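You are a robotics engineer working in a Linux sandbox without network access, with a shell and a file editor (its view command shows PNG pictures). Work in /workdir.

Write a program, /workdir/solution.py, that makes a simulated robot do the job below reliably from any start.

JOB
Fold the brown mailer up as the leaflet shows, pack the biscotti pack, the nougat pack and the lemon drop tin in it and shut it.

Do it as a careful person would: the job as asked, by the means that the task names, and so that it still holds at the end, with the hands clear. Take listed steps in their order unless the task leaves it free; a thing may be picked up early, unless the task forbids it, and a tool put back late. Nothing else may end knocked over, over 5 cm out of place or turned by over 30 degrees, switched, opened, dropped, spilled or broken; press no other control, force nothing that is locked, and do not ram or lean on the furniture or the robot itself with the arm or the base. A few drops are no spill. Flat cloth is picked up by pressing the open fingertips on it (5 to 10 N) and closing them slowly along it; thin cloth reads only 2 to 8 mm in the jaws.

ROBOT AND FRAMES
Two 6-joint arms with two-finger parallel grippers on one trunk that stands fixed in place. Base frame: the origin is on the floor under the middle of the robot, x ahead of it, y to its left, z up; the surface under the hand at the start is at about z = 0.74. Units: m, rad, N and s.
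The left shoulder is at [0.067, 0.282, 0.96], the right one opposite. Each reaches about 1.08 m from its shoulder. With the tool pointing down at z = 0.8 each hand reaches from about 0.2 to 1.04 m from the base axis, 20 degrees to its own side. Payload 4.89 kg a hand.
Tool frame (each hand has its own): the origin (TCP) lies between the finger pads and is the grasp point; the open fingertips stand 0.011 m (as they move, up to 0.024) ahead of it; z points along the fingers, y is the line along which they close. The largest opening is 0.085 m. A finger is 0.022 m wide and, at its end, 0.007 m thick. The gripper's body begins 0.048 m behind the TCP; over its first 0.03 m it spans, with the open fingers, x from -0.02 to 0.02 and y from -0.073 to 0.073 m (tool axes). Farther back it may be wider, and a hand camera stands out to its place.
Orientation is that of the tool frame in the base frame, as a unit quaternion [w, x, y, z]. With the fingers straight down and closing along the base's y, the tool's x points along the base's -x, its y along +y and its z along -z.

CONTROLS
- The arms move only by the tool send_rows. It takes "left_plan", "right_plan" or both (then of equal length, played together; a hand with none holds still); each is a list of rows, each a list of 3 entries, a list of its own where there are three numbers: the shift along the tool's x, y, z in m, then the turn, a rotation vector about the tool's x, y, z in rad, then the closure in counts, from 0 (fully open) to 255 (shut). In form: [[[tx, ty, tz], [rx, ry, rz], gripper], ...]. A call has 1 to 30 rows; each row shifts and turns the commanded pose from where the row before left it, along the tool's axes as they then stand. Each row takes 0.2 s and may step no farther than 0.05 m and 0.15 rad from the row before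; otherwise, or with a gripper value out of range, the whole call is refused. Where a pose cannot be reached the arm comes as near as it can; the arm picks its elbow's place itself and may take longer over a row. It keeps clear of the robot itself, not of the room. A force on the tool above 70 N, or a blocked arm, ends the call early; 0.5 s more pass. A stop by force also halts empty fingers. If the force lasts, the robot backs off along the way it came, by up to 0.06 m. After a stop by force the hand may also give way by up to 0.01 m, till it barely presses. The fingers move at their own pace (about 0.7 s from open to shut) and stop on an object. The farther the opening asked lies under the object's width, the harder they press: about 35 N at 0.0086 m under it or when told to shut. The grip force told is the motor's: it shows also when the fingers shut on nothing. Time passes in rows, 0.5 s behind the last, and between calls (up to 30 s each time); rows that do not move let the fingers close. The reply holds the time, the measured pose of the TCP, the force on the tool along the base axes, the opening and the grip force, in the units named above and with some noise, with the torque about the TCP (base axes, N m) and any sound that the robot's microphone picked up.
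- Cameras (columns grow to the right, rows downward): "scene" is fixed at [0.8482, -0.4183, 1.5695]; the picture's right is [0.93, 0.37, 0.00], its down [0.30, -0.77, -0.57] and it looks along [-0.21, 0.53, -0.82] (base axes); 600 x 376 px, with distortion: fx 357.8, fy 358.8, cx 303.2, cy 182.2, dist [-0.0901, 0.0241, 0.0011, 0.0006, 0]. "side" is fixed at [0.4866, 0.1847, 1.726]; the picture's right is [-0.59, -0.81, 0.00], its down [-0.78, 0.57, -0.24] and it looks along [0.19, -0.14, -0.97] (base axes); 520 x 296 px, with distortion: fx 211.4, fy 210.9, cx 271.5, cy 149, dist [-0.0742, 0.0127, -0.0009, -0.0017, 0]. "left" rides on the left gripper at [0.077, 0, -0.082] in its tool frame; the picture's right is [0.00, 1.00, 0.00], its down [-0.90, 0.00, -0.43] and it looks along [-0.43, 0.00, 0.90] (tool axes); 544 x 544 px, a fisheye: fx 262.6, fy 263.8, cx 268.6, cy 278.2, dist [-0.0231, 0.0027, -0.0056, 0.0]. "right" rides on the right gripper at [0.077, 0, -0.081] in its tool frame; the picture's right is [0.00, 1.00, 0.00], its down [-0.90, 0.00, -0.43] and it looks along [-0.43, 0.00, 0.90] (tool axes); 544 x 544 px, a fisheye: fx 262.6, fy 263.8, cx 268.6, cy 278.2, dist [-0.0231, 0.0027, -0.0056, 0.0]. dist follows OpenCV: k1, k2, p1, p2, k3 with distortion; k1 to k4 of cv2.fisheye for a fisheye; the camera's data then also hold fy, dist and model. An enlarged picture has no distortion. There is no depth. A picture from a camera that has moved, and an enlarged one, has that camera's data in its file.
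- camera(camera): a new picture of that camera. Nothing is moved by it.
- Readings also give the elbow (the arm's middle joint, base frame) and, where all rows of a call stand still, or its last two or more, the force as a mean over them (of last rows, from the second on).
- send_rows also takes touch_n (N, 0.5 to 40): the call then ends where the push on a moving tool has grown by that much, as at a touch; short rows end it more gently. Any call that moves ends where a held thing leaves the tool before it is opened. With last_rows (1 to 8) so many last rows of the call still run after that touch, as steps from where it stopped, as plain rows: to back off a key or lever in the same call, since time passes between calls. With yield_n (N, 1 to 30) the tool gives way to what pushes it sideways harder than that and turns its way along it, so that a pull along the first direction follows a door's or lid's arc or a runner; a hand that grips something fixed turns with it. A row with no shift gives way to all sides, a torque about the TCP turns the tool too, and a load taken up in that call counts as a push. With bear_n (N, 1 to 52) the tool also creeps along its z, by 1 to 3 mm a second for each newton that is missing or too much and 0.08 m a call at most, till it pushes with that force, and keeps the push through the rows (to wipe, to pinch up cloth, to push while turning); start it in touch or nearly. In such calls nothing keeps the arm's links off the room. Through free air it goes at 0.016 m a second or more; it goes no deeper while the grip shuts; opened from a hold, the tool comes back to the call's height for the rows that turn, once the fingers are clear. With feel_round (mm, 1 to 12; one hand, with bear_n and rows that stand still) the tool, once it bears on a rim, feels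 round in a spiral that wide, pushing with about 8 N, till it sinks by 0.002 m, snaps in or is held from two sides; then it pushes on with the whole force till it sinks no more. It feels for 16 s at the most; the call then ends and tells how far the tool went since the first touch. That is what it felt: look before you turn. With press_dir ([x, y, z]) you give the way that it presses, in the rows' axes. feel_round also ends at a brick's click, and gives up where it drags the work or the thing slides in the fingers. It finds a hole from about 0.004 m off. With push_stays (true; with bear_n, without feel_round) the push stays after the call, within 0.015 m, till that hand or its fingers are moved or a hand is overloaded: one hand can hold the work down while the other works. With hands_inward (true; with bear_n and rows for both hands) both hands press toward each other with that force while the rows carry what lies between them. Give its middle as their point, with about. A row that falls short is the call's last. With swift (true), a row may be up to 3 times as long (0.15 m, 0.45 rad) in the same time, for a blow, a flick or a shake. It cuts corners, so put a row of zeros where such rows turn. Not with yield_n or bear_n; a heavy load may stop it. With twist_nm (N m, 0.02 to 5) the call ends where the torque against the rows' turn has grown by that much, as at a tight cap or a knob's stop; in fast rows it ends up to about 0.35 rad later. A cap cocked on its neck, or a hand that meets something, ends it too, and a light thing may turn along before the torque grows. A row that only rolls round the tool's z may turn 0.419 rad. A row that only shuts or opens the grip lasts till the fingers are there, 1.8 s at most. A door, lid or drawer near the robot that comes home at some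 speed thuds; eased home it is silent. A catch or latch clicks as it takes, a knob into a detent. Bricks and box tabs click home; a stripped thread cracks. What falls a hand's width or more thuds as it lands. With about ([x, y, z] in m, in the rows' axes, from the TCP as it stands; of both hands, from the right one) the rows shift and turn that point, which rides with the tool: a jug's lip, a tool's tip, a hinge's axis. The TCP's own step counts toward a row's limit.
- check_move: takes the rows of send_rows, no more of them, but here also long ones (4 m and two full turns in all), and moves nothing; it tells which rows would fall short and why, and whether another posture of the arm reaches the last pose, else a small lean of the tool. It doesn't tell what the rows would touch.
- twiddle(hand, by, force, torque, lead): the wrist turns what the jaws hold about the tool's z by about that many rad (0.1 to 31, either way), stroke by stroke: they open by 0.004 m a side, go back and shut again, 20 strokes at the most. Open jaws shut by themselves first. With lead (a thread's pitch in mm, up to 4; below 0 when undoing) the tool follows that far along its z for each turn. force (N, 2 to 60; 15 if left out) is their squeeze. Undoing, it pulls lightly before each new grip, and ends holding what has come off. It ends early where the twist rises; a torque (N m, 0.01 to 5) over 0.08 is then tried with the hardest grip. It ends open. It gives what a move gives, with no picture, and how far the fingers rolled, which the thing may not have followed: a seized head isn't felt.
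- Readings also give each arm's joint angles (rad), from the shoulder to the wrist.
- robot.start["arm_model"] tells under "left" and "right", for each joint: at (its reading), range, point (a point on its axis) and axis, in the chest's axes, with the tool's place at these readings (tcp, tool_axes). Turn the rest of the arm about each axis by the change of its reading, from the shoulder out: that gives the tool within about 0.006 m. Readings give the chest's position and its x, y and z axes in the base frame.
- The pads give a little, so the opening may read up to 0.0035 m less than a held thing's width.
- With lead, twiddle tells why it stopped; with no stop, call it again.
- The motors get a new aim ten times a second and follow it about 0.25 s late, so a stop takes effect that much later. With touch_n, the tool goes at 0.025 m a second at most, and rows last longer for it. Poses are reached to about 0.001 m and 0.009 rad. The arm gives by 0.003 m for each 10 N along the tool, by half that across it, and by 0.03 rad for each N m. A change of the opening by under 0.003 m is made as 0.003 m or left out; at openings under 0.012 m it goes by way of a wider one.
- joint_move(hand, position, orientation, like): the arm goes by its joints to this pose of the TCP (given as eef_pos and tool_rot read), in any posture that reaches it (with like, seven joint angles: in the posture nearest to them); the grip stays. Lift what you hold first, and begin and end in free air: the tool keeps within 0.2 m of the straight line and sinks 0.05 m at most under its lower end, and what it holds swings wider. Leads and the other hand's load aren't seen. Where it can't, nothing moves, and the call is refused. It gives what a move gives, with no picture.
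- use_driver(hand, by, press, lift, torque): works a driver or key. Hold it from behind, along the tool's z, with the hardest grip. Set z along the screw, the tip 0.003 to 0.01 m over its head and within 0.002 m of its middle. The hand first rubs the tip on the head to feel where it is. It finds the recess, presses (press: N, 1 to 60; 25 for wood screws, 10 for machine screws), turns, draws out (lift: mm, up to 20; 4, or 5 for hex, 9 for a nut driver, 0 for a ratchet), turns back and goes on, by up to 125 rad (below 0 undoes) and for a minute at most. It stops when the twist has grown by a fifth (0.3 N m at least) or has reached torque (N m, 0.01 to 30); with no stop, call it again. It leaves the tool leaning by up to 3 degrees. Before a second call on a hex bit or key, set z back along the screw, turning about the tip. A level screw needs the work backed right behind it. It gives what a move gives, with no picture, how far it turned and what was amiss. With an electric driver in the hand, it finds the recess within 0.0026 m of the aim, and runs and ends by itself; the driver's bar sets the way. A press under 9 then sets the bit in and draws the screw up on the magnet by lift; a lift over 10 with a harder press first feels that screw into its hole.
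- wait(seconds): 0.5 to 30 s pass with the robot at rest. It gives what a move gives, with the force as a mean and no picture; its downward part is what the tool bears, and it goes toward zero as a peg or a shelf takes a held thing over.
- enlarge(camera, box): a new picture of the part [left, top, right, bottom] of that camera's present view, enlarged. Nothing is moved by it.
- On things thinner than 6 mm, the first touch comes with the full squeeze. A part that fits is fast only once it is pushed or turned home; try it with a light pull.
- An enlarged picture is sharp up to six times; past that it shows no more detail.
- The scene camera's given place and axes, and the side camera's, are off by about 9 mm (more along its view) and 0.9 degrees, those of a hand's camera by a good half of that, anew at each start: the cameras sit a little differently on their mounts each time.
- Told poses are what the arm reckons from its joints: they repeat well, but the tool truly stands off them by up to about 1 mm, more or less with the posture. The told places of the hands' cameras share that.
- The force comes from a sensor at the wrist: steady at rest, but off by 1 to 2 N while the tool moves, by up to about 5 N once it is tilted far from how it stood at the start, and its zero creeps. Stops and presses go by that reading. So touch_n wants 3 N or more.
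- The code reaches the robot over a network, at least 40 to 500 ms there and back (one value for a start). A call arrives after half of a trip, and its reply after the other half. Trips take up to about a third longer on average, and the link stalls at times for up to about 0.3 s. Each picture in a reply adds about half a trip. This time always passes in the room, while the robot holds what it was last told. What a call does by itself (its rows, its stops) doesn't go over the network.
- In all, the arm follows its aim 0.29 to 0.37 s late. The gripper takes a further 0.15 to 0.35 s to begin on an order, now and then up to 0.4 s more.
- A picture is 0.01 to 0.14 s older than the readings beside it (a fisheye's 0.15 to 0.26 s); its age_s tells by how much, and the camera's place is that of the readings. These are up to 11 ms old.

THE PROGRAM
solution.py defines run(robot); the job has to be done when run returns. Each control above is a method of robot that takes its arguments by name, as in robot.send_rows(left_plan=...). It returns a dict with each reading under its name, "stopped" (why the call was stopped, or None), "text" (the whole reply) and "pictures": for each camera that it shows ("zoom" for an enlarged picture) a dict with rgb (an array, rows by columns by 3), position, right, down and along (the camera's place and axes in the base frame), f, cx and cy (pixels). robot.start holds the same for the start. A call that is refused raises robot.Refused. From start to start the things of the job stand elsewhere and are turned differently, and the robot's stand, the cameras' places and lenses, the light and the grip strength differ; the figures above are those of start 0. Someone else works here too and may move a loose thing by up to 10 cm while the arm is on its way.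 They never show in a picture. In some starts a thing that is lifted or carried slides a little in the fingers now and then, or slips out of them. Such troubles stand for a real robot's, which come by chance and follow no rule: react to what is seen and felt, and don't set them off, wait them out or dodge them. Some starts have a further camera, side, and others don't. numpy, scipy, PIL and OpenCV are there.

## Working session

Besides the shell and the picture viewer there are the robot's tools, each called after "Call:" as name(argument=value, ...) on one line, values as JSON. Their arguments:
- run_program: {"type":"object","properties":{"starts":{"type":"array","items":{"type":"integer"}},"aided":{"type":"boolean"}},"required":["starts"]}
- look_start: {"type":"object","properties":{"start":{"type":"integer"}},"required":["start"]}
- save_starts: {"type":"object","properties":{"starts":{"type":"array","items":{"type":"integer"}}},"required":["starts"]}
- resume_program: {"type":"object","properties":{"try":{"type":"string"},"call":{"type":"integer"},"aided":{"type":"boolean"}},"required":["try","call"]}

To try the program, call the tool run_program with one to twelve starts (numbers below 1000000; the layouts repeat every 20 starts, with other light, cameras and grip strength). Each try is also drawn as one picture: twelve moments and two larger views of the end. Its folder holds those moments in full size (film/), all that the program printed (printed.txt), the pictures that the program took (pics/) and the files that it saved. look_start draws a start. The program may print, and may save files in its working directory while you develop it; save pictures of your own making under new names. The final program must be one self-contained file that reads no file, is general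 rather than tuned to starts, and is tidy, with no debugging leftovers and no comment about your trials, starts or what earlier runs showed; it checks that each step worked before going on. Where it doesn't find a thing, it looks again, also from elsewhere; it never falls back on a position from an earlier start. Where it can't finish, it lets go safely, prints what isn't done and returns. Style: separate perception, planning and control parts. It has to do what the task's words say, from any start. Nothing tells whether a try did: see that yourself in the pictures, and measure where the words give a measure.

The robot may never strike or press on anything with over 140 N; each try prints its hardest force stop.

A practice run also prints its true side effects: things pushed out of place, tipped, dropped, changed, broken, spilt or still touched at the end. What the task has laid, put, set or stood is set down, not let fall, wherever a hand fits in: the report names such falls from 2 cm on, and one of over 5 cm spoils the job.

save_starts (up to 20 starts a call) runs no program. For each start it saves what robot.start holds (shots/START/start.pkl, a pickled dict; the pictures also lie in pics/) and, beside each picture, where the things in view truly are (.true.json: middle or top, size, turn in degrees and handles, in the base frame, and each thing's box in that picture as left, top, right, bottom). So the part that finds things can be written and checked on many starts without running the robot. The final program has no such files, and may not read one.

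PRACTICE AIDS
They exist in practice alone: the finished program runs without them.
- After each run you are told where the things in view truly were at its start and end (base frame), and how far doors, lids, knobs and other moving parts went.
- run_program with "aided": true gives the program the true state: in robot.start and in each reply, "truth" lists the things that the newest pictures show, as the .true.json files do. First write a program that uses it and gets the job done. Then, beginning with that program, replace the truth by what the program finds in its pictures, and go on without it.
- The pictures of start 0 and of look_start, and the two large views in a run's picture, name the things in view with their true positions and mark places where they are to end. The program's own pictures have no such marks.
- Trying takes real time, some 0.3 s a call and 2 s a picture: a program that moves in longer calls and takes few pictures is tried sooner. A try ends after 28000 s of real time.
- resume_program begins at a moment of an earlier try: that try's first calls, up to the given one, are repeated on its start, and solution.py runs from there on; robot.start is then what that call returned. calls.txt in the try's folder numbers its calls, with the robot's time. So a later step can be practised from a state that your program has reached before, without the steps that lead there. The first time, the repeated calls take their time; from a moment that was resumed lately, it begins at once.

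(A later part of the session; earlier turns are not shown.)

Call:
run_program(starts=[1001,1004,1006,1009,1010,1013,1014,1016,1017,1018,1022,1023])

```text
start 1001: the program ran to its end; ended at 869 s after 524 calls; force stops 0; side effects: none; picture: runs/072_start1001/film.png
truly, at the start (base frame, m): brown mailer middle [0.617, 0.039, 0.741], turned -72.0 degrees; biscotti pack middle [0.533, 0.36, 0.751], turned 177.0 degrees; brown mailer inside top [0.621, 0.04, 0.743], turned -72.0 degrees; nougat pack middle [0.751, 0.299, 0.749], turned -54.0 degrees; lemon drop tin middle [0.559, -0.214, 0.75], turned 90.0 degrees; brown mailer left inner wall middle [0.558, 0.221, 0.741], turned to 0.0 degrees (shut 90.0, open 0.0); brown mailer left back ear middle [0.658, 0.176, 0.741], turned to 0.0 degrees (shut 90.0, open 0.0); brown mailer left lid wing middle [0.741, 0.192, 0.741], turned to 0.0 degrees (shut 90.0, open 0.0); brown mailer left wall top middle [0.568, 0.191, 0.741], turned to 0.0 degrees (shut 90.0, open 0.0); brown mailer right front ear middle [0.576, -0.099, 0.741], turned to -0.0 degrees (shut 90.0, open 0.0); brown mailer right outer wall middle [0.656, -0.083, 0.741], turned to -0.0 degrees (shut 90.0, open 0.0); brown mailer left outer wall middle [0.578, 0.16, 0.741], turned to -0.0 degrees (shut 90.0, open 0.0); brown mailer right wall top middle [0.666, -0.114, 0.741], turned to 0.0 degrees (shut 90.0, open 0.0); brown mailer right inner wall middle [0.676, -0.144, 0.741], turned to 0.0 degrees (shut 90.0, open 0.0); brown mailer right back ear middle [0.731, -0.049, 0.741], turned to 0.0 degrees (shut 90.0, open 0.0); brown mailer front wall middle [0.538, 0.013, 0.741], turned to 0.0 degrees (shut 90.0, open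 0.0)
truly, at the end (base frame, m): brown mailer middle [0.564, -0.003, 0.741], turned -88.0 degrees; biscotti pack middle [0.562, 0.021, 0.754], turned 93.0 degrees; brown mailer inside top [0.568, -0.003, 0.743], turned -88.0 degrees; nougat pack middle [0.561, 0.021, 0.774], turned -88.0 degrees; lemon drop tin middle [0.565, -0.062, 0.753], turned 92.0 degrees; brown mailer left wall top middle [0.56, 0.092, 0.799], turned to 93.2 degrees (shut 90.0, open 0.0); brown mailer right wall top middle [0.567, -0.099, 0.799], turned to 92.7 degrees (shut 90.0, open 0.0); brown mailer left outer wall middle [0.56, 0.095, 0.771], turned to 89.5 degrees (shut 90.0, open 0.0); brown mailer right front ear middle [0.537, -0.1, 0.769], turned to 89.5 degrees (shut 90.0, open 0.0); brown mailer left front ear middle [0.529, 0.09, 0.769], turned to 89.5 degrees (shut 90.0, open 0.0); brown mailer right outer wall middle [0.568, -0.102, 0.771], turned to 89.5 degrees (shut 90.0, open 0.0); brown mailer left lid wing middle [0.561, 0.084, 0.776], turned to 89.8 degrees (shut 90.0, open 0.0); brown mailer left inner wall middle [0.56, 0.088, 0.771], turned to 86.1 degrees (shut 90.0, open 0.0); brown mailer right lid wing middle [0.568, -0.091, 0.776], turned to 88.9 degrees (shut 90.0, open 0.0); brown mailer right inner wall middle [0.567, -0.095, 0.771], turned to 86.6 degrees (shut 90.0, open 0.0); brown mailer left back ear middle [0.59, 0.093, 0.769], turned to 89.5 degrees (shut 90.0, open 0.0)
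truly, parts that move: brown mailer left inner wall turns from 90 (shut) to 0 (open) degrees: 0 at the start, -1.3 to 99.9 on the way, 86.1 at the end; brown mailer left back ear turns from 90 (shut) to 0 (open) degrees: 0 at the start, -1.1 to 147.7 on the way, 89.5 at the end; brown mailer left lid wing turns from 90 (shut) to 0 (open) degrees: 0 at the start, 0 to 152.1 on the way, 89.8 at the end; brown mailer left wall top turns from 90 (shut) to 0 (open) degrees: 0 at the start, -1.8 to 98.2 on the way, 93.2 at the end; brown mailer right front ear turns from 90 (shut) to 0 (open) degrees: -0 at the start, -8.9 to 148.6 on the way, 89.5 at the end; brown mailer right outer wall turns from 90 (shut) to 0 (open) degrees: -0 at the start, -0 to 90.4 on the way, 89.5 at the end; brown mailer left outer wall turns from 90 (shut) to 0 (open) degrees: -0 at the start, -6.9 to 90.4 on the way, 89.5 at the end; brown mailer right wall top turns from 90 (shut) to 0 (open) degrees: 0 at the start, 0 to 94.6 on the way, 92.7 at the end
The mailer is folded, packed and shut.

start 1004: the program ran to its end; ended at 911 s after 522 calls; force stops 0; side effects: none; picture: runs/072_start1004/film.png
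truly, at the start (base frame, m): brown mailer middle [0.523, -0.077, 0.741], turned -119.0 degrees; biscotti pack middle [0.551, 0.314, 0.751], turned 87.0 degrees; brown mailer inside top [0.526, -0.079, 0.743], turned -119.0 degrees; nougat pack middle [0.737, 0.235, 0.749], turned -115.0 degrees; lemon drop tin middle [0.742, -0.373, 0.75], turned 108.0 degrees; brown mailer right lid wing middle [0.615, -0.252, 0.741], turned to 0.0 degrees (shut 90.0, open 0.0); brown mailer tuck flap middle [0.735, -0.194, 0.741], turned to -0.0 degrees (shut 90.0, open 0.0); brown mailer lid middle [0.667, -0.157, 0.741], turned to -0.0 degrees (shut 90.0, open 0.0); brown mailer right back ear middle [0.537, -0.22, 0.741], turned to 0.0 degrees (shut 90.0, open 0.0); brown mailer back wall middle [0.596, -0.117, 0.741], turned to -0.0 degrees (shut 90.0, open 0.0); brown mailer left inner wall middle [0.615, 0.091, 0.741], turned to 0.0 degrees (shut 90.0, open 0.0); brown mailer left lid wing middle [0.72, -0.062, 0.741], turned to 0.0 degrees (shut 90.0, open 0.0); brown mailer right outer wall middle [0.461, -0.189, 0.741], turned to -0.0 degrees (shut 90.0, open 0.0); brown mailer left wall top middle [0.6, 0.063, 0.741], turned to 0.0 degrees (shut 90.0, open 0.0); brown mailer right wall top middle [0.446, -0.217, 0.741], turned to 0.0 degrees (shut 90.0, open 0.0); brown mailer right inner wall middle [0.43, -0.245, 0.741], turned to 0.0 degrees (shut 90.0, open 0.0)
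truly, at the end (base frame, m): brown mailer middle [0.555, 0.0, 0.741], turned -87.0 degrees; biscotti pack middle [0.552, 0.024, 0.754], turned 93.0 degrees; brown mailer inside top [0.559, 0.0, 0.743], turned -87.0 degrees; nougat pack middle [0.551, 0.023, 0.774], turned -86.0 degrees; lemon drop tin middle [0.557, -0.06, 0.753], turned 156.0 degrees; brown mailer left wall top middle [0.549, 0.095, 0.799], turned to 93.5 degrees (shut 90.0, open 0.0); brown mailer right wall top middle [0.561, -0.095, 0.799], turned to 93.2 degrees (shut 90.0, open 0.0); brown mailer right front ear middle [0.53, -0.097, 0.769], turned to 89.5 degrees (shut 90.0, open 0.0); brown mailer left outer wall middle [0.549, 0.098, 0.771], turned to 89.5 degrees (shut 90.0, open 0.0); brown mailer right outer wall middle [0.561, -0.099, 0.771], turned to 89.5 degrees (shut 90.0, open 0.0); brown mailer left front ear middle [0.519, 0.093, 0.769], turned to 89.5 degrees (shut 90.0, open 0.0); brown mailer left lid wing middle [0.551, 0.087, 0.776], turned to 89.4 degrees (shut 90.0, open 0.0); brown mailer right lid wing middle [0.561, -0.088, 0.776], turned to 89.0 degrees (shut 90.0, open 0.0); brown mailer left inner wall middle [0.55, 0.091, 0.771], turned to 85.8 degrees (shut 90.0, open 0.0); brown mailer right inner wall middle [0.56, -0.092, 0.771], turned to 86.1 degrees (shut 90.0, open 0.0); brown mailer left back ear middle [0.579, 0.096, 0.769], turned to 89.5 degrees (shut 90.0, open 0.0)
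truly, parts that move: brown mailer right lid wing turns from 90 (shut) to 0 (open) degrees: 0 at the start, 0 to 150.5 on the way, 89 at the end; brown mailer tuck flap turns from 90 (shut) to 0 (open) degrees: -0 at the start, -1.1 to 118.6 on the way, 88.3 at the end; brown mailer lid turns from 90 (shut) to 0 (open) degrees: -0 at the start, -38.2 to 91.3 on the way, 91.2 at the end; brown mailer right back ear turns from 90 (shut) to 0 (open) degrees: 0 at the start, -1.1 to 143 on the way, 89.5 at the end; brown mailer back wall turns from 90 (shut) to 0 (open) degrees: -0 at the start, -0 to 91.2 on the way, 91.1 at the end; brown mailer left inner wall turns from 90 (shut) to 0 (open) degrees: 0 at the start, -1.1 to 108.2 on the way, 85.8 at the end; brown mailer left lid wing turns from 90 (shut) to 0 (open) degrees: 0 at the start, 0 to 151.1 on the way, 89.4 at the end; brown mailer right outer wall turns from 90 (shut) to 0 (open) degrees: -0 at the start, -0 to 90.4 on the way, 89.5 at the end
The mailer is folded, packed and shut.

start 1006: the program ran to its end; ended at 210 s after 140 calls; force stops 0; side effects: none; picture: runs/072_start1006/film.png
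truly, at the start (base frame, m): brown mailer middle [0.558, -0.014, 0.741], turned 10.0 degrees; biscotti pack middle [0.36, 0.312, 0.751], turned 112.0 degrees; brown mailer inside top [0.557, -0.01, 0.743], turned 10.0 degrees; nougat pack middle [0.564, 0.405, 0.749], turned 99.0 degrees; lemon drop tin middle [0.52, -0.301, 0.75], turned 175.0 degrees; brown mailer tuck flap middle [0.514, 0.224, 0.741], turned to -0.0 degrees (shut 90.0, open 0.0); brown mailer right lid wing middle [0.635, 0.168, 0.741], turned to 0.0 degrees (shut 90.0, open 0.0); brown mailer lid middle [0.528, 0.148, 0.741], turned to -0.0 degrees (shut 90.0, open 0.0); brown mailer front wall middle [0.573, -0.095, 0.741], turned to 0.0 degrees (shut 90.0, open 0.0); brown mailer right back ear middle [0.66, 0.088, 0.741], turned to 0.0 degrees (shut 90.0, open 0.0); brown mailer right front ear middle [0.689, -0.073, 0.741], turned to -0.0 degrees (shut 90.0, open 0.0); brown mailer back wall middle [0.543, 0.068, 0.741], turned to -0.0 degrees (shut 90.0, open 0.0); brown mailer left front ear middle [0.456, -0.116, 0.741], turned to -0.0 degrees (shut 90.0, open 0.0); brown mailer left lid wing middle [0.422, 0.129, 0.741], turned to 0.0 degrees (shut 90.0, open 0.0); brown mailer right outer wall middle [0.683, 0.009, 0.741], turned to -0.0 degrees (shut 90.0, open 0.0); brown mailer right wall top middle [0.715, 0.015, 0.741], turned to 0.0 degrees (shut 90.0, open 0.0)
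truly, at the end (base frame, m): brown mailer middle [0.475, 0.021, 0.742], turned -28.0 degrees; biscotti pack middle [0.408, 0.38, 0.751], turned 90.0 degrees; brown mailer inside top [0.477, 0.025, 0.743], turned -28.0 degrees; nougat pack middle [0.564, 0.405, 0.749], turned 99.0 degrees; lemon drop tin middle [0.521, -0.373, 0.75], turned 130.0 degrees; brown mailer left lid wing middle [0.458, 0.218, 0.742], turned to 0.0 degrees (shut 90.0, open 0.0); brown mailer left back ear middle [0.409, 0.149, 0.742], turned to 0.0 degrees (shut 90.0, open 0.0); brown mailer lid middle [0.553, 0.166, 0.742], turned to 0.0 degrees (shut 90.0, open 0.0); brown mailer tuck flap middle [0.59, 0.234, 0.742], turned to -0.0 degrees (shut 90.0, open 0.0); brown mailer right front ear middle [0.54, -0.107, 0.742], turned to 0.0 degrees (shut 90.0, open 0.0); brown mailer front wall middle [0.436, -0.052, 0.742], turned to -0.1 degrees (shut 90.0, open 0.0); brown mailer back wall middle [0.514, 0.094, 0.742], turned to 0.0 degrees (shut 90.0, open 0.0); brown mailer left wall top middle [0.334, 0.097, 0.742], turned to -0.0 degrees (shut 90.0, open 0.0); brown mailer left outer wall middle [0.362, 0.082, 0.742], turned to -0.0 degrees (shut 90.0, open 0.0); brown mailer left inner wall middle [0.306, 0.112, 0.742], turned to 0.0 degrees (shut 90.0, open 0.0); brown mailer right outer wall middle [0.587, -0.039, 0.742], turned to -0.0 degrees (shut 90.0, open 0.0)
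truly, parts that move: brown mailer tuck flap turns from 90 (shut) to 0 (open) degrees: -0 at the start, -0 to -0 on the way, -0 at the end; brown mailer right lid wing turns from 90 (shut) to 0 (open) degrees: 0 at the start, 0 to 0 on the way, 0 at the end; brown mailer lid turns from 90 (shut) to 0 (open) degrees: -0 at the start, -0 to -0 on the way, 0 at the end; brown mailer front wall turns from 90 (shut) to 0 (open) degrees: 0 at the start, -0.1 to 0 on the way, -0.1 at the end; brown mailer right back ear turns from 90 (shut) to 0 (open) degrees: 0 at the start, 0 to 0 on the way, 0 at the end; brown mailer right front ear turns from 90 (shut) to 0 (open) degrees: -0 at the start, -0 to -0 on the way, 0 at the end; brown mailer back wall turns from 90 (shut) to 0 (open) degrees: -0 at the start, -0 to -0 on the way, 0 at the end; brown mailer left front ear turns from 90 (shut) to 0 (open) degrees: -0 at the start, -0 to -0 on the way, 0 at the end
While trying to bring the blank to the workplace: the hands find no hold on the blank.
While trying to bring the blank to the workplace: the hands find no hold on the blank.
While trying to bring the blank to the workplace: the hands find no hold on the blank.
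While trying to bring the blank to the workplace: the hands find no hold on the blank.
While trying to bring the blank to the workplace: the hands find no hold on the blank.
While trying to bring the blank to the workplace: the hands find no hold on the blank.
While trying to bring the blank to the workplace: the hands find no hold on the blank.
While trying to bring the blank to the workplace: the hands find no hold on the blank.
Not done: bring the blank to the workplace; fold the front wall up; fold the back wall up; fold the right ears in; fold the left ears in; roll and lock the right wall; roll and lock the left wall; lean the lid back; pack the biscotti pack; pack the nougat pack; pack the lemon drop tin; fold the left wing in; fold the right wing in; fold the tuck flap; shut the lid.

start 1009: the program ran to its end; ended at 1003 s after 579 calls; force stops 0; side effects: none; picture: runs/072_start1009/film.png
truly, at the start (base frame, m): brown mailer middle [0.502, -0.081, 0.741], turned -96.0 degrees; biscotti pack middle [0.502, 0.238, 0.751], turned -51.0 degrees; brown mailer inside top [0.506, -0.081, 0.743], turned -96.0 degrees; nougat pack middle [0.657, 0.203, 0.749], turned -138.0 degrees; lemon drop tin middle [0.657, -0.325, 0.75], turned 26.0 degrees; brown mailer right back ear middle [0.571, -0.207, 0.741], turned to 0.0 degrees (shut 90.0, open 0.0); brown mailer right lid wing middle [0.655, -0.206, 0.741], turned to 0.0 degrees (shut 90.0, open 0.0); brown mailer right inner wall middle [0.482, -0.272, 0.741], turned to 0.0 degrees (shut 90.0, open 0.0); brown mailer right wall top middle [0.485, -0.24, 0.741], turned to 0.0 degrees (shut 90.0, open 0.0); brown mailer right outer wall middle [0.489, -0.208, 0.741], turned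 to -0.0 degrees (shut 90.0, open 0.0); brown mailer left inner wall middle [0.522, 0.11, 0.741], turned to 0.0 degrees (shut 90.0, open 0.0); brown mailer left wall top middle [0.518, 0.078, 0.741], turned to 0.0 degrees (shut 90.0, open 0.0); brown mailer left back ear middle [0.595, 0.029, 0.741], turned to 0.0 degrees (shut 90.0, open 0.0); brown mailer lid middle [0.665, -0.098, 0.741], turned to -0.0 degrees (shut 90.0, open 0.0); brown mailer back wall middle [0.585, -0.089, 0.741], turned to -0.0 degrees (shut 90.0, open 0.0); brown mailer left outer wall middle [0.515, 0.046, 0.741], turned to -0.0 degrees (shut 90.0, open 0.0)
truly, at the end (base frame, m): brown mailer middle [0.514, -0.004, 0.741], turned -88.0 degrees; biscotti pack middle [0.512, 0.021, 0.754], turned -88.0 degrees; brown mailer inside top [0.518, -0.003, 0.743], turned -88.0 degrees; nougat pack middle [0.511, 0.021, 0.774], turned 92.0 degrees; lemon drop tin middle [0.515, -0.063, 0.753], turned 126.0 degrees; brown mailer left wall top middle [0.511, 0.092, 0.799], turned to 93.4 degrees (shut 90.0, open 0.0); brown mailer right wall top middle [0.517, -0.099, 0.8], turned to 90.2 degrees (shut 90.0, open 0.0); brown mailer left outer wall middle [0.51, 0.095, 0.771], turned to 89.5 degrees (shut 90.0, open 0.0); brown mailer right front ear middle [0.486, -0.1, 0.769], turned to 89.5 degrees (shut 90.0, open 0.0); brown mailer right outer wall middle [0.517, -0.102, 0.771], turned to 89.5 degrees (shut 90.0, open 0.0); brown mailer left front ear middle [0.48, 0.09, 0.769], turned to 89.5 degrees (shut 90.0, open 0.0); brown mailer left lid wing middle [0.512, 0.084, 0.776], turned to 89.6 degrees (shut 90.0, open 0.0); brown mailer left inner wall middle [0.511, 0.088, 0.771], turned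 to 85.8 degrees (shut 90.0, open 0.0); brown mailer right lid wing middle [0.518, -0.09, 0.776], turned to 90.6 degrees (shut 90.0, open 0.0); brown mailer right inner wall middle [0.517, -0.095, 0.771], turned to 89.1 degrees (shut 90.0, open 0.0); brown mailer left back ear middle [0.54, 0.092, 0.769], turned to 89.5 degrees (shut 90.0, open 0.0)
truly, parts that move: brown mailer right back ear turns from 90 (shut) to 0 (open) degrees: 0 at the start, -1 to 144.4 on the way, 89.5 at the end; brown mailer right lid wing turns from 90 (shut) to 0 (open) degrees: 0 at the start, 0 to 153 on the way, 90.6 at the end; brown mailer right inner wall turns from 90 (shut) to 0 (open) degrees: 0 at the start, 0 to 110.2 on the way, 89.1 at the end; brown mailer right wall top turns from 90 (shut) to 0 (open) degrees: 0 at the start, 0 to 94.8 on the way, 90.2 at the end; brown mailer right outer wall turns from 90 (shut) to 0 (open) degrees: -0 at the start, -0 to 90.4 on the way, 89.5 at the end; brown mailer left inner wall turns from 90 (shut) to 0 (open) degrees: 0 at the start, -1.4 to 107.1 on the way, 85.8 at the end; brown mailer left wall top turns from 90 (shut) to 0 (open) degrees: 0 at the start, -1.9 to 98.2 on the way, 93.4 at the end; brown mailer left back ear turns from 90 (shut) to 0 (open) degrees: 0 at the start, -1 to 147.9 on the way, 89.5 at the end
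While trying to roll and lock the left wall: the mailer has slid in the fingers.
While trying to pack the lemon drop tin: the lemon drop tin slipped from the right hand.
The mailer is folded, packed and shut.

start 1010: the program ran to its end; ended at 800 s after 510 calls; force stops 0; side effects: none; picture: runs/072_start1010/film.png
truly, at the start (base frame, m): brown mailer middle [0.526, -0.041, 0.741], turned -50.0 degrees; biscotti pack middle [0.491, 0.378, 0.751], turned 30.0 degrees; brown mailer inside top [0.529, -0.038, 0.743], turned -50.0 degrees; nougat pack middle [0.696, 0.211, 0.749], turned 180.0 degrees; lemon drop tin middle [0.677, -0.286, 0.75], turned 132.0 degrees; brown mailer right wall top middle [0.627, -0.164, 0.741], turned to 0.0 degrees (shut 90.0, open 0.0); brown mailer right inner wall middle [0.648, -0.189, 0.741], turned to 0.0 degrees (shut 90.0, open 0.0); brown mailer right outer wall middle [0.607, -0.139, 0.741], turned to -0.0 degrees (shut 90.0, open 0.0); brown mailer right front ear middle [0.538, -0.184, 0.741], turned to -0.0 degrees (shut 90.0, open 0.0); brown mailer right back ear middle [0.664, -0.08, 0.741], turned to 0.0 degrees (shut 90.0, open 0.0); brown mailer left lid wing middle [0.584, 0.148, 0.741], turned to 0.0 degrees (shut 90.0, open 0.0); brown mailer front wall middle [0.462, -0.094, 0.741], turned to 0.0 degrees (shut 90.0, open 0.0); brown mailer right lid wing middle [0.722, -0.019, 0.741], turned to 0.0 degrees (shut 90.0, open 0.0); brown mailer back wall middle [0.59, 0.012, 0.741], turned to -0.0 degrees (shut 90.0, open 0.0); brown mailer tuck flap middle [0.712, 0.113, 0.741], turned to -0.0 degrees (shut 90.0, open 0.0); brown mailer lid middle [0.652, 0.064, 0.741], turned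 to -0.0 degrees (shut 90.0, open 0.0)
truly, at the end (base frame, m): brown mailer middle [0.501, -0.002, 0.741], turned -88.0 degrees; biscotti pack middle [0.499, 0.021, 0.754], turned -88.0 degrees; brown mailer inside top [0.505, -0.002, 0.743], turned -88.0 degrees; nougat pack middle [0.499, 0.024, 0.774], turned 92.0 degrees; lemon drop tin middle [0.502, -0.06, 0.753], turned 177.0 degrees; brown mailer left wall top middle [0.498, 0.093, 0.799], turned to 93.4 degrees (shut 90.0, open 0.0); brown mailer right wall top middle [0.504, -0.097, 0.799], turned to 92.9 degrees (shut 90.0, open 0.0); brown mailer left outer wall middle [0.498, 0.096, 0.771], turned to 89.5 degrees (shut 90.0, open 0.0); brown mailer left front ear middle [0.467, 0.092, 0.769], turned to 89.5 degrees (shut 90.0, open 0.0); brown mailer right front ear middle [0.474, -0.098, 0.769], turned to 89.5 degrees (shut 90.0, open 0.0); brown mailer right outer wall middle [0.505, -0.1, 0.771], turned to 89.5 degrees (shut 90.0, open 0.0); brown mailer left lid wing middle [0.499, 0.085, 0.776], turned to 89.0 degrees (shut 90.0, open 0.0); brown mailer left inner wall middle [0.498, 0.089, 0.771], turned to 85.9 degrees (shut 90.0, open 0.0); brown mailer right lid wing middle [0.505, -0.089, 0.776], turned to 88.9 degrees (shut 90.0, open 0.0); brown mailer right inner wall middle [0.504, -0.093, 0.771], turned to 86.4 degrees (shut 90.0, open 0.0); brown mailer left back ear middle [0.528, 0.094, 0.769], turned to 89.5 degrees (shut 90.0, open 0.0)
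truly, parts that move: brown mailer right wall top turns from 90 (shut) to 0 (open) degrees: 0 at the start, 0 to 95.1 on the way, 92.9 at the end; brown mailer right inner wall turns from 90 (shut) to 0 (open) degrees: 0 at the start, 0 to 109.7 on the way, 86.4 at the end; brown mailer right outer wall turns from 90 (shut) to 0 (open) degrees: -0 at the start, -0 to 90.4 on the way, 89.5 at the end; brown mailer right front ear turns from 90 (shut) to 0 (open) degrees: -0 at the start, -6.9 to 148.2 on the way, 89.5 at the end; brown mailer right back ear turns from 90 (shut) to 0 (open) degrees: 0 at the start, -1 to 143 on the way, 89.5 at the end; brown mailer left lid wing turns from 90 (shut) to 0 (open) degrees: 0 at the start, 0 to 150.7 on the way, 89 at the end; brown mailer front wall turns from 90 (shut) to 0 (open) degrees: 0 at the start, 0 to 139.7 on the way, 89.2 at the end; brown mailer right lid wing turns from 90 (shut) to 0 (open) degrees: 0 at the start, 0 to 150.6 on the way, 88.9 at the end
The mailer is folded, packed and shut.

start 1013: the program ran to its end; ended at 989 s after 579 calls; force stops 0; side effects: none; picture: runs/072_start1013/film.png
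truly, at the start (base frame, m): brown mailer middle [0.665, 0.106, 0.741], turned -78.0 degrees; biscotti pack middle [0.563, 0.378, 0.751], turned 152.0 degrees; brown mailer inside top [0.669, 0.106, 0.743], turned -78.0 degrees; nougat pack middle [0.751, 0.323, 0.749], turned -141.0 degrees; lemon drop tin middle [0.615, -0.166, 0.75], turned 94.0 degrees; brown mailer right front ear middle [0.609, -0.027, 0.741], turned to -0.0 degrees (shut 90.0, open 0.0); brown mailer left inner wall middle [0.626, 0.293, 0.741], turned to 0.0 degrees (shut 90.0, open 0.0); brown mailer right inner wall middle [0.704, -0.082, 0.741], turned to 0.0 degrees (shut 90.0, open 0.0); brown mailer left wall top middle [0.632, 0.262, 0.741], turned to 0.0 degrees (shut 90.0, open 0.0); brown mailer right wall top middle [0.698, -0.051, 0.741], turned to 0.0 degrees (shut 90.0, open 0.0); brown mailer right outer wall middle [0.691, -0.019, 0.741], turned to -0.0 degrees (shut 90.0, open 0.0); brown mailer left front ear middle [0.561, 0.205, 0.741], turned to -0.0 degrees (shut 90.0, open 0.0); brown mailer left outer wall middle [0.639, 0.23, 0.741], turned to -0.0 degrees (shut 90.0, open 0.0); brown mailer front wall middle [0.584, 0.089, 0.741], turned to 0.0 degrees (shut 90.0, open 0.0); brown mailer left back ear middle [0.721, 0.238, 0.741], turned to 0.0 degrees (shut 90.0, open 0.0); brown mailer right back ear middle [0.769, 0.006, 0.741], turned to 0.0 degrees (shut 90.0, open 0.0)
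truly, at the end (base frame, m): brown mailer middle [0.569, 0.003, 0.741], turned -88.0 degrees; biscotti pack middle [0.566, 0.029, 0.754], turned 92.0 degrees; brown mailer inside top [0.573, 0.003, 0.743], turned -88.0 degrees; nougat pack middle [0.566, 0.028, 0.774], turned 92.0 degrees; lemon drop tin middle [0.569, -0.055, 0.753], turned 97.0 degrees; brown mailer left wall top middle [0.565, 0.098, 0.799], turned to 93.6 degrees (shut 90.0, open 0.0); brown mailer right wall top middle [0.573, -0.092, 0.799], turned to 93.2 degrees (shut 90.0, open 0.0); brown mailer right front ear middle [0.542, -0.093, 0.769], turned to 89.5 degrees (shut 90.0, open 0.0); brown mailer left outer wall middle [0.565, 0.101, 0.771], turned to 89.5 degrees (shut 90.0, open 0.0); brown mailer right outer wall middle [0.573, -0.096, 0.771], turned to 89.5 degrees (shut 90.0, open 0.0); brown mailer left front ear middle [0.534, 0.097, 0.769], turned to 89.5 degrees (shut 90.0, open 0.0); brown mailer left lid wing middle [0.566, 0.09, 0.776], turned to 88.9 degrees (shut 90.0, open 0.0); brown mailer right lid wing middle [0.573, -0.084, 0.776], turned to 90.7 degrees (shut 90.0, open 0.0); brown mailer left inner wall middle [0.565, 0.094, 0.771], turned to 85.7 degrees (shut 90.0, open 0.0); brown mailer right inner wall middle [0.573, -0.088, 0.771], turned to 86.1 degrees (shut 90.0, open 0.0); brown mailer left back ear middle [0.595, 0.099, 0.769], turned to 89.5 degrees (shut 90.0, open 0.0)
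truly, parts that move: brown mailer right front ear turns from 90 (shut) to 0 (open) degrees: -0 at the start, -7.1 to 148 on the way, 89.5 at the end; brown mailer left inner wall turns from 90 (shut) to 0 (open) degrees: 0 at the start, -1.3 to 100.4 on the way, 85.7 at the end; brown mailer right inner wall turns from 90 (shut) to 0 (open) degrees: 0 at the start, 0 to 102.5 on the way, 86.1 at the end; brown mailer left wall top turns from 90 (shut) to 0 (open) degrees: 0 at the start, -1.8 to 98.2 on the way, 93.6 at the end; brown mailer right wall top turns from 90 (shut) to 0 (open) degrees: 0 at the start, 0 to 95 on the way, 93.2 at the end; brown mailer right outer wall turns from 90 (shut) to 0 (open) degrees: -0 at the start, -0 to 90.4 on the way, 89.5 at the end; brown mailer left front ear turns from 90 (shut) to 0 (open) degrees: -0 at the start, -7.1 to 148.6 on the way, 89.5 at the end; brown mailer left outer wall turns from 90 (shut) to 0 (open) degrees: -0 at the start, -6.2 to 90.4 on the way, 89.5 at the end
The mailer is folded, packed and shut.

start 1014: the program ran to its end; ended at 818 s after 522 calls; force stops 0; side effects: none; picture: runs/072_start1014/film.png
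truly, at the start (base frame, m): brown mailer middle [0.603, -0.061, 0.741], turned -94.0 degrees; biscotti pack middle [0.499, 0.212, 0.751], turned -28.0 degrees; brown mailer inside top [0.607, -0.061, 0.743], turned -94.0 degrees; nougat pack middle [0.679, 0.192, 0.749], turned -55.0 degrees; lemon drop tin middle [0.482, -0.339, 0.75], turned 53.0 degrees; brown mailer right inner wall middle [0.59, -0.252, 0.741], turned to 0.0 degrees (shut 90.0, open 0.0); brown mailer right wall top middle [0.592, -0.221, 0.741], turned to 0.0 degrees (shut 90.0, open 0.0); brown mailer left inner wall middle [0.617, 0.13, 0.741], turned to 0.0 degrees (shut 90.0, open 0.0); brown mailer right outer wall middle [0.594, -0.188, 0.741], turned to -0.0 degrees (shut 90.0, open 0.0); brown mailer right front ear middle [0.513, -0.174, 0.741], turned to -0.0 degrees (shut 90.0, open 0.0); brown mailer left front ear middle [0.53, 0.063, 0.741], turned to -0.0 degrees (shut 90.0, open 0.0); brown mailer left wall top middle [0.614, 0.098, 0.741], turned to 0.0 degrees (shut 90.0, open 0.0); brown mailer left outer wall middle [0.612, 0.066, 0.741], turned to -0.0 degrees (shut 90.0, open 0.0); brown mailer right back ear middle [0.676, -0.185, 0.741], turned to 0.0 degrees (shut 90.0, open 0.0); brown mailer left back ear middle [0.693, 0.052, 0.741], turned to 0.0 degrees (shut 90.0, open 0.0); brown mailer front wall middle [0.521, -0.055, 0.741], turned to 0.0 degrees (shut 90.0, open 0.0)
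truly, at the end (base frame, m): brown mailer middle [0.557, -0.003, 0.741], turned -86.0 degrees; biscotti pack middle [0.553, 0.02, 0.754], turned -86.0 degrees; brown mailer inside top [0.561, -0.003, 0.743], turned -86.0 degrees; nougat pack middle [0.554, 0.021, 0.774], turned -86.0 degrees; lemon drop tin middle [0.56, -0.062, 0.753], turned 103.0 degrees; brown mailer left wall top middle [0.551, 0.092, 0.799], turned to 93.4 degrees (shut 90.0, open 0.0); brown mailer right wall top middle [0.564, -0.098, 0.799], turned to 93.1 degrees (shut 90.0, open 0.0); brown mailer right front ear middle [0.533, -0.1, 0.769], turned to 89.5 degrees (shut 90.0, open 0.0); brown mailer left outer wall middle [0.551, 0.095, 0.771], turned to 89.5 degrees (shut 90.0, open 0.0); brown mailer right outer wall middle [0.564, -0.102, 0.771], turned to 89.5 degrees (shut 90.0, open 0.0); brown mailer left front ear middle [0.52, 0.09, 0.769], turned to 89.5 degrees (shut 90.0, open 0.0); brown mailer left lid wing middle [0.552, 0.084, 0.776], turned to 88.9 degrees (shut 90.0, open 0.0); brown mailer left inner wall middle [0.551, 0.088, 0.771], turned to 85.9 degrees (shut 90.0, open 0.0); brown mailer right lid wing middle [0.564, -0.09, 0.776], turned to 88.9 degrees (shut 90.0, open 0.0); brown mailer right inner wall middle [0.563, -0.094, 0.771], turned to 86.2 degrees (shut 90.0, open 0.0); brown mailer left back ear middle [0.581, 0.094, 0.769], turned to 89.5 degrees (shut 90.0, open 0.0)
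truly, parts that move: brown mailer right inner wall turns from 90 (shut) to 0 (open) degrees: 0 at the start, 0 to 111.6 on the way, 86.2 at the end; brown mailer right wall top turns from 90 (shut) to 0 (open) degrees: 0 at the start, 0 to 94.9 on the way, 93.1 at the end; brown mailer left inner wall turns from 90 (shut) to 0 (open) degrees: 0 at the start, -1.5 to 110 on the way, 85.9 at the end; brown mailer right outer wall turns from 90 (shut) to 0 (open) degrees: -0 at the start, -0 to 90.4 on the way, 89.5 at the end; brown mailer right front ear turns from 90 (shut) to 0 (open) degrees: -0 at the start, -8.4 to 150.3 on the way, 89.5 at the end; brown mailer left front ear turns from 90 (shut) to 0 (open) degrees: -0 at the start, -8.4 to 151.4 on the way, 89.5 at the end; brown mailer left wall top turns from 90 (shut) to 0 (open) degrees: 0 at the start, -2 to 98.2 on the way, 93.4 at the end; brown mailer left outer wall turns from 90 (shut) to 0 (open) degrees: -0 at the start, -6.7 to 90.4 on the way, 89.5 at the end
The mailer is folded, packed and shut.

start 1016: the program ran to its end; ended at 931 s after 610 calls; force stops 0; side effects: none; picture: runs/072_start1016/film.png
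truly, at the start (base frame, m): brown mailer middle [0.716, -0.027, 0.741], turned -110.0 degrees; biscotti pack middle [0.734, 0.272, 0.751], turned 59.0 degrees; brown mailer inside top [0.719, -0.028, 0.743], turned -110.0 degrees; nougat pack middle [0.903, 0.102, 0.749], turned 70.0 degrees; lemon drop tin middle [0.715, -0.318, 0.75], turned 74.0 degrees; brown mailer right inner wall middle [0.649, -0.206, 0.741], turned to 0.0 degrees (shut 90.0, open 0.0); brown mailer left front ear middle [0.68, 0.113, 0.741], turned to -0.0 degrees (shut 90.0, open 0.0); brown mailer right wall top middle [0.66, -0.177, 0.741], turned to 0.0 degrees (shut 90.0, open 0.0); brown mailer right back ear middle [0.751, -0.166, 0.741], turned to 0.0 degrees (shut 90.0, open 0.0); brown mailer left inner wall middle [0.782, 0.153, 0.741], turned to 0.0 degrees (shut 90.0, open 0.0); brown mailer right lid wing middle [0.833, -0.186, 0.741], turned to 0.0 degrees (shut 90.0, open 0.0); brown mailer right outer wall middle [0.671, -0.146, 0.741], turned to -0.0 degrees (shut 90.0, open 0.0); brown mailer left wall top middle [0.771, 0.123, 0.741], turned to 0.0 degrees (shut 90.0, open 0.0); brown mailer left outer wall middle [0.76, 0.093, 0.741], turned to -0.0 degrees (shut 90.0, open 0.0); brown mailer right front ear middle [0.598, -0.11, 0.741], turned to -0.0 degrees (shut 90.0, open 0.0); brown mailer front wall middle [0.638, 0.002, 0.741], turned to 0.0 degrees (shut 90.0, open 0.0)
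truly, at the end (base frame, m): brown mailer middle [0.556, 0.011, 0.741], turned -82.0 degrees; biscotti pack middle [0.552, 0.036, 0.754], turned 98.0 degrees; brown mailer inside top [0.56, 0.012, 0.743], turned -82.0 degrees; nougat pack middle [0.551, 0.035, 0.774], turned 98.0 degrees; lemon drop tin middle [0.563, -0.047, 0.753], turned 83.0 degrees; brown mailer left wall top middle [0.543, 0.106, 0.799], turned to 93.4 degrees (shut 90.0, open 0.0); brown mailer right wall top middle [0.569, -0.083, 0.799], turned to 92.8 degrees (shut 90.0, open 0.0); brown mailer left outer wall middle [0.542, 0.109, 0.771], turned to 89.5 degrees (shut 90.0, open 0.0); brown mailer right front ear middle [0.538, -0.087, 0.769], turned to 89.5 degrees (shut 90.0, open 0.0); brown mailer left lid wing middle [0.544, 0.098, 0.776], turned to 88.9 degrees (shut 90.0, open 0.0); brown mailer right outer wall middle [0.569, -0.086, 0.771], turned to 89.5 degrees (shut 90.0, open 0.0); brown mailer left inner wall middle [0.543, 0.102, 0.771], turned to 85.9 degrees (shut 90.0, open 0.0); brown mailer left front ear middle [0.512, 0.101, 0.769], turned to 89.5 degrees (shut 90.0, open 0.0); brown mailer left back ear middle [0.572, 0.11, 0.769], turned to 89.5 degrees (shut 90.0, open 0.0); brown mailer right lid wing middle [0.568, -0.075, 0.776], turned to 89.6 degrees (shut 90.0, open 0.0); brown mailer right inner wall middle [0.568, -0.079, 0.771], turned to 86.5 degrees (shut 90.0, open 0.0)
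truly, parts that move: brown mailer right inner wall turns from 90 (shut) to 0 (open) degrees: 0 at the start, 0 to 100.5 on the way, 86.5 at the end; brown mailer left front ear turns from 90 (shut) to 0 (open) degrees: -0 at the start, -8.3 to 147.4 on the way, 89.5 at the end; brown mailer right wall top turns from 90 (shut) to 0 (open) degrees: 0 at the start, 0 to 94.9 on the way, 92.8 at the end; brown mailer right back ear turns from 90 (shut) to 0 (open) degrees: 0 at the start, -1 to 143.5 on the way, 89.5 at the end; brown mailer left inner wall turns from 90 (shut) to 0 (open) degrees: 0 at the start, -0.9 to 99.7 on the way, 85.9 at the end; brown mailer right lid wing turns from 90 (shut) to 0 (open) degrees: 0 at the start, 0 to 151.6 on the way, 89.6 at the end; brown mailer right outer wall turns from 90 (shut) to 0 (open) degrees: -0 at the start, -0 to 90.4 on the way, 89.5 at the end; brown mailer left wall top turns from 90 (shut) to 0 (open) degrees: 0 at the start, -1.4 to 98.2 on the way, 93.4 at the end
While trying to roll and lock the right wall: the mailer has slid in the fingers.
The mailer is folded, packed and shut.

start 1017: the program ran to its end; ended at 823 s after 539 calls; force stops 0; side effects: none; picture: runs/072_start1017/film.png
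truly, at the start (base frame, m): brown mailer middle [0.564, 0.042, 0.741], turned -82.0 degrees; biscotti pack middle [0.675, 0.276, 0.751], turned 78.0 degrees; brown mailer inside top [0.568, 0.042, 0.743], turned -82.0 degrees; nougat pack middle [0.77, 0.226, 0.749], turned -71.0 degrees; lemon drop tin middle [0.57, -0.272, 0.75], turned -41.0 degrees; brown mailer right wall top middle [0.586, -0.117, 0.741], turned to 0.0 degrees (shut 90.0, open 0.0); brown mailer right inner wall middle [0.59, -0.148, 0.741], turned to 0.0 degrees (shut 90.0, open 0.0); brown mailer right outer wall middle [0.581, -0.085, 0.741], turned to -0.0 degrees (shut 90.0, open 0.0); brown mailer right front ear middle [0.499, -0.087, 0.741], turned to -0.0 degrees (shut 90.0, open 0.0); brown mailer left back ear middle [0.629, 0.17, 0.741], turned to 0.0 degrees (shut 90.0, open 0.0); brown mailer left inner wall middle [0.538, 0.232, 0.741], turned to 0.0 degrees (shut 90.0, open 0.0); brown mailer right back ear middle [0.661, -0.065, 0.741], turned to 0.0 degrees (shut 90.0, open 0.0); brown mailer left lid wing middle [0.713, 0.171, 0.741], turned to 0.0 degrees (shut 90.0, open 0.0); brown mailer left wall top middle [0.542, 0.2, 0.741], turned to 0.0 degrees (shut 90.0, open 0.0); brown mailer left outer wall middle [0.547, 0.168, 0.741], turned to -0.0 degrees (shut 90.0, open 0.0); brown mailer front wall middle [0.482, 0.03, 0.741], turned to 0.0 degrees (shut 90.0, open 0.0)
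truly, at the end (base frame, m): brown mailer middle [0.561, 0.002, 0.741], turned -88.0 degrees; biscotti pack middle [0.559, 0.025, 0.754], turned 92.0 degrees; brown mailer inside top [0.565, 0.003, 0.743], turned -88.0 degrees; nougat pack middle [0.558, 0.027, 0.774], turned -88.0 degrees; lemon drop tin middle [0.561, -0.056, 0.753], turned -37.0 degrees; brown mailer left wall top middle [0.558, 0.098, 0.799], turned to 93.5 degrees (shut 90.0, open 0.0); brown mailer right wall top middle [0.564, -0.093, 0.799], turned to 92.7 degrees (shut 90.0, open 0.0); brown mailer right front ear middle [0.534, -0.094, 0.769], turned to 89.5 degrees (shut 90.0, open 0.0); brown mailer left outer wall middle [0.558, 0.101, 0.771], turned to 89.5 degrees (shut 90.0, open 0.0); brown mailer right outer wall middle [0.564, -0.096, 0.771], turned to 89.5 degrees (shut 90.0, open 0.0); brown mailer left front ear middle [0.527, 0.096, 0.769], turned to 89.5 degrees (shut 90.0, open 0.0); brown mailer left lid wing middle [0.559, 0.09, 0.776], turned to 88.9 degrees (shut 90.0, open 0.0); brown mailer right lid wing middle [0.565, -0.085, 0.776], turned to 88.9 degrees (shut 90.0, open 0.0); brown mailer left inner wall middle [0.558, 0.094, 0.771], turned to 85.8 degrees (shut 90.0, open 0.0); brown mailer right inner wall middle [0.564, -0.089, 0.771], turned to 86.5 degrees (shut 90.0, open 0.0); brown mailer left back ear middle [0.587, 0.099, 0.769], turned to 89.5 degrees (shut 90.0, open 0.0)
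truly, parts that move: brown mailer right wall top turns from 90 (shut) to 0 (open) degrees: 0 at the start, 0 to 94.9 on the way, 92.7 at the end; brown mailer right inner wall turns from 90 (shut) to 0 (open) degrees: 0 at the start, 0 to 109.9 on the way, 86.5 at the end; brown mailer right outer wall turns from 90 (shut) to 0 (open) degrees: -0 at the start, -0 to 90.4 on the way, 89.5 at the end; brown mailer right front ear turns from 90 (shut) to 0 (open) degrees: -0 at the start, -6.9 to 149.7 on the way, 89.5 at the end; brown mailer left back ear turns from 90 (shut) to 0 (open) degrees: 0 at the start, -1 to 147.4 on the way, 89.5 at the end; brown mailer left inner wall turns from 90 (shut) to 0 (open) degrees: 0 at the start, -1.3 to 106.1 on the way, 85.8 at the end; brown mailer right back ear turns from 90 (shut) to 0 (open) degrees: 0 at the start, -1 to 144.2 on the way, 89.5 at the end; brown mailer left lid wing turns from 90 (shut) to 0 (open) degrees: 0 at the start, 0 to 150.5 on the way, 88.9 at the end
The mailer is folded, packed and shut.

start 1018: the program ran to its end; ended at 958 s after 521 calls; force stops 0; side effects: none; picture: runs/072_start1018/film.png
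truly, at the start (base frame, m): brown mailer middle [0.635, -0.072, 0.741], turned -94.0 degrees; biscotti pack middle [0.548, 0.277, 0.751], turned -170.0 degrees; brown mailer inside top [0.639, -0.072, 0.743], turned -94.0 degrees; nougat pack middle [0.762, 0.211, 0.749], turned 21.0 degrees; lemon drop tin middle [0.506, -0.341, 0.75], turned -153.0 degrees; brown mailer left inner wall middle [0.648, 0.12, 0.741], turned to 0.0 degrees (shut 90.0, open 0.0); brown mailer left wall top middle [0.646, 0.088, 0.741], turned to 0.0 degrees (shut 90.0, open 0.0); brown mailer left outer wall middle [0.643, 0.056, 0.741], turned to -0.0 degrees (shut 90.0, open 0.0); brown mailer left back ear middle [0.724, 0.041, 0.741], turned to 0.0 degrees (shut 90.0, open 0.0); brown mailer left lid wing middle [0.807, 0.025, 0.741], turned to 0.0 degrees (shut 90.0, open 0.0); brown mailer right inner wall middle [0.622, -0.263, 0.741], turned to 0.0 degrees (shut 90.0, open 0.0); brown mailer left front ear middle [0.561, 0.052, 0.741], turned to -0.0 degrees (shut 90.0, open 0.0); brown mailer right wall top middle [0.624, -0.231, 0.741], turned to 0.0 degrees (shut 90.0, open 0.0); brown mailer right outer wall middle [0.626, -0.199, 0.741], turned to -0.0 degrees (shut 90.0, open 0.0); brown mailer right back ear middle [0.708, -0.195, 0.741], turned to 0.0 degrees (shut 90.0, open 0.0); brown mailer right front ear middle [0.545, -0.184, 0.741], turned to -0.0 degrees (shut 90.0, open 0.0)
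truly, at the end (base frame, m): brown mailer middle [0.564, 0.001, 0.741], turned -90.0 degrees; biscotti pack middle [0.563, 0.025, 0.754], turned 90.0 degrees; brown mailer inside top [0.568, 0.001, 0.743], turned -90.0 degrees; nougat pack middle [0.562, 0.025, 0.774], turned -90.0 degrees; lemon drop tin middle [0.564, -0.057, 0.753], turned -107.0 degrees; brown mailer left wall top middle [0.564, 0.096, 0.799], turned to 93.4 degrees (shut 90.0, open 0.0); brown mailer right wall top middle [0.565, -0.094, 0.799], turned to 92.8 degrees (shut 90.0, open 0.0); brown mailer right front ear middle [0.534, -0.094, 0.769], turned to 89.5 degrees (shut 90.0, open 0.0); brown mailer left outer wall middle [0.564, 0.099, 0.771], turned to 89.5 degrees (shut 90.0, open 0.0); brown mailer left front ear middle [0.533, 0.096, 0.769], turned to 89.5 degrees (shut 90.0, open 0.0); brown mailer right outer wall middle [0.565, -0.098, 0.771], turned to 89.5 degrees (shut 90.0, open 0.0); brown mailer left lid wing middle [0.565, 0.088, 0.776], turned to 88.9 degrees (shut 90.0, open 0.0); brown mailer right lid wing middle [0.566, -0.086, 0.776], turned to 89.1 degrees (shut 90.0, open 0.0); brown mailer left inner wall middle [0.564, 0.092, 0.771], turned to 85.9 degrees (shut 90.0, open 0.0); brown mailer right inner wall middle [0.565, -0.091, 0.771], turned to 86.4 degrees (shut 90.0, open 0.0); brown mailer left back ear middle [0.594, 0.096, 0.769], turned to 89.5 degrees (shut 90.0, open 0.0)
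truly, parts that move: brown mailer left inner wall turns from 90 (shut) to 0 (open) degrees: 0 at the start, -1 to 99.4 on the way, 85.9 at the end; brown mailer left wall top turns from 90 (shut) to 0 (open) degrees: 0 at the start, -1.4 to 98.2 on the way, 93.4 at the end; brown mailer left outer wall turns from 90 (shut) to 0 (open) degrees: -0 at the start, -5.5 to 90.4 on the way, 89.5 at the end; brown mailer left back ear turns from 90 (shut) to 0 (open) degrees: 0 at the start, -1.1 to 147.1 on the way, 89.5 at the end; brown mailer left lid wing turns from 90 (shut) to 0 (open) degrees: 0 at the start, 0 to 149.7 on the way, 88.9 at the end; brown mailer right inner wall turns from 90 (shut) to 0 (open) degrees: 0 at the start, 0 to 102.9 on the way, 86.4 at the end; brown mailer left front ear turns from 90 (shut) to 0 (open) degrees: -0 at the start, -8.6 to 149.2 on the way, 89.5 at the end; brown mailer right wall top turns from 90 (shut) to 0 (open) degrees: 0 at the start, 0 to 94.9 on the way, 92.8 at the end
The mailer is folded, packed and shut.

start 1022: the program ran to its end; ended at 1047 s after 548 calls; force stops 0; side effects: none; picture: runs/072_start1022/film.png
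truly, at the start (base frame, m): brown mailer middle [0.502, 0.026, 0.741], turned -93.0 degrees; biscotti pack middle [0.548, 0.355, 0.751], turned -76.0 degrees; brown mailer inside top [0.506, 0.026, 0.743], turned -93.0 degrees; nougat pack middle [0.717, 0.286, 0.749], turned 30.0 degrees; lemon drop tin middle [0.679, -0.187, 0.75], turned -62.0 degrees; brown mailer left inner wall middle [0.514, 0.217, 0.741], turned to 0.0 degrees (shut 90.0, open 0.0); brown mailer left wall top middle [0.512, 0.186, 0.741], turned to 0.0 degrees (shut 90.0, open 0.0); brown mailer left outer wall middle [0.51, 0.153, 0.741], turned to -0.0 degrees (shut 90.0, open 0.0); brown mailer right back ear middle [0.577, -0.097, 0.741], turned to 0.0 degrees (shut 90.0, open 0.0); brown mailer left front ear middle [0.428, 0.149, 0.741], turned to -0.0 degrees (shut 90.0, open 0.0); brown mailer right lid wing middle [0.661, -0.092, 0.741], turned to 0.0 degrees (shut 90.0, open 0.0); brown mailer left back ear middle [0.591, 0.14, 0.741], turned to 0.0 degrees (shut 90.0, open 0.0); brown mailer right wall top middle [0.493, -0.134, 0.741], turned to 0.0 degrees (shut 90.0, open 0.0); brown mailer right outer wall middle [0.495, -0.101, 0.741], turned to -0.0 degrees (shut 90.0, open 0.0); brown mailer right inner wall middle [0.491, -0.165, 0.741], turned to 0.0 degrees (shut 90.0, open 0.0); brown mailer back wall middle [0.585, 0.021, 0.741], turned to -0.0 degrees (shut 90.0, open 0.0)
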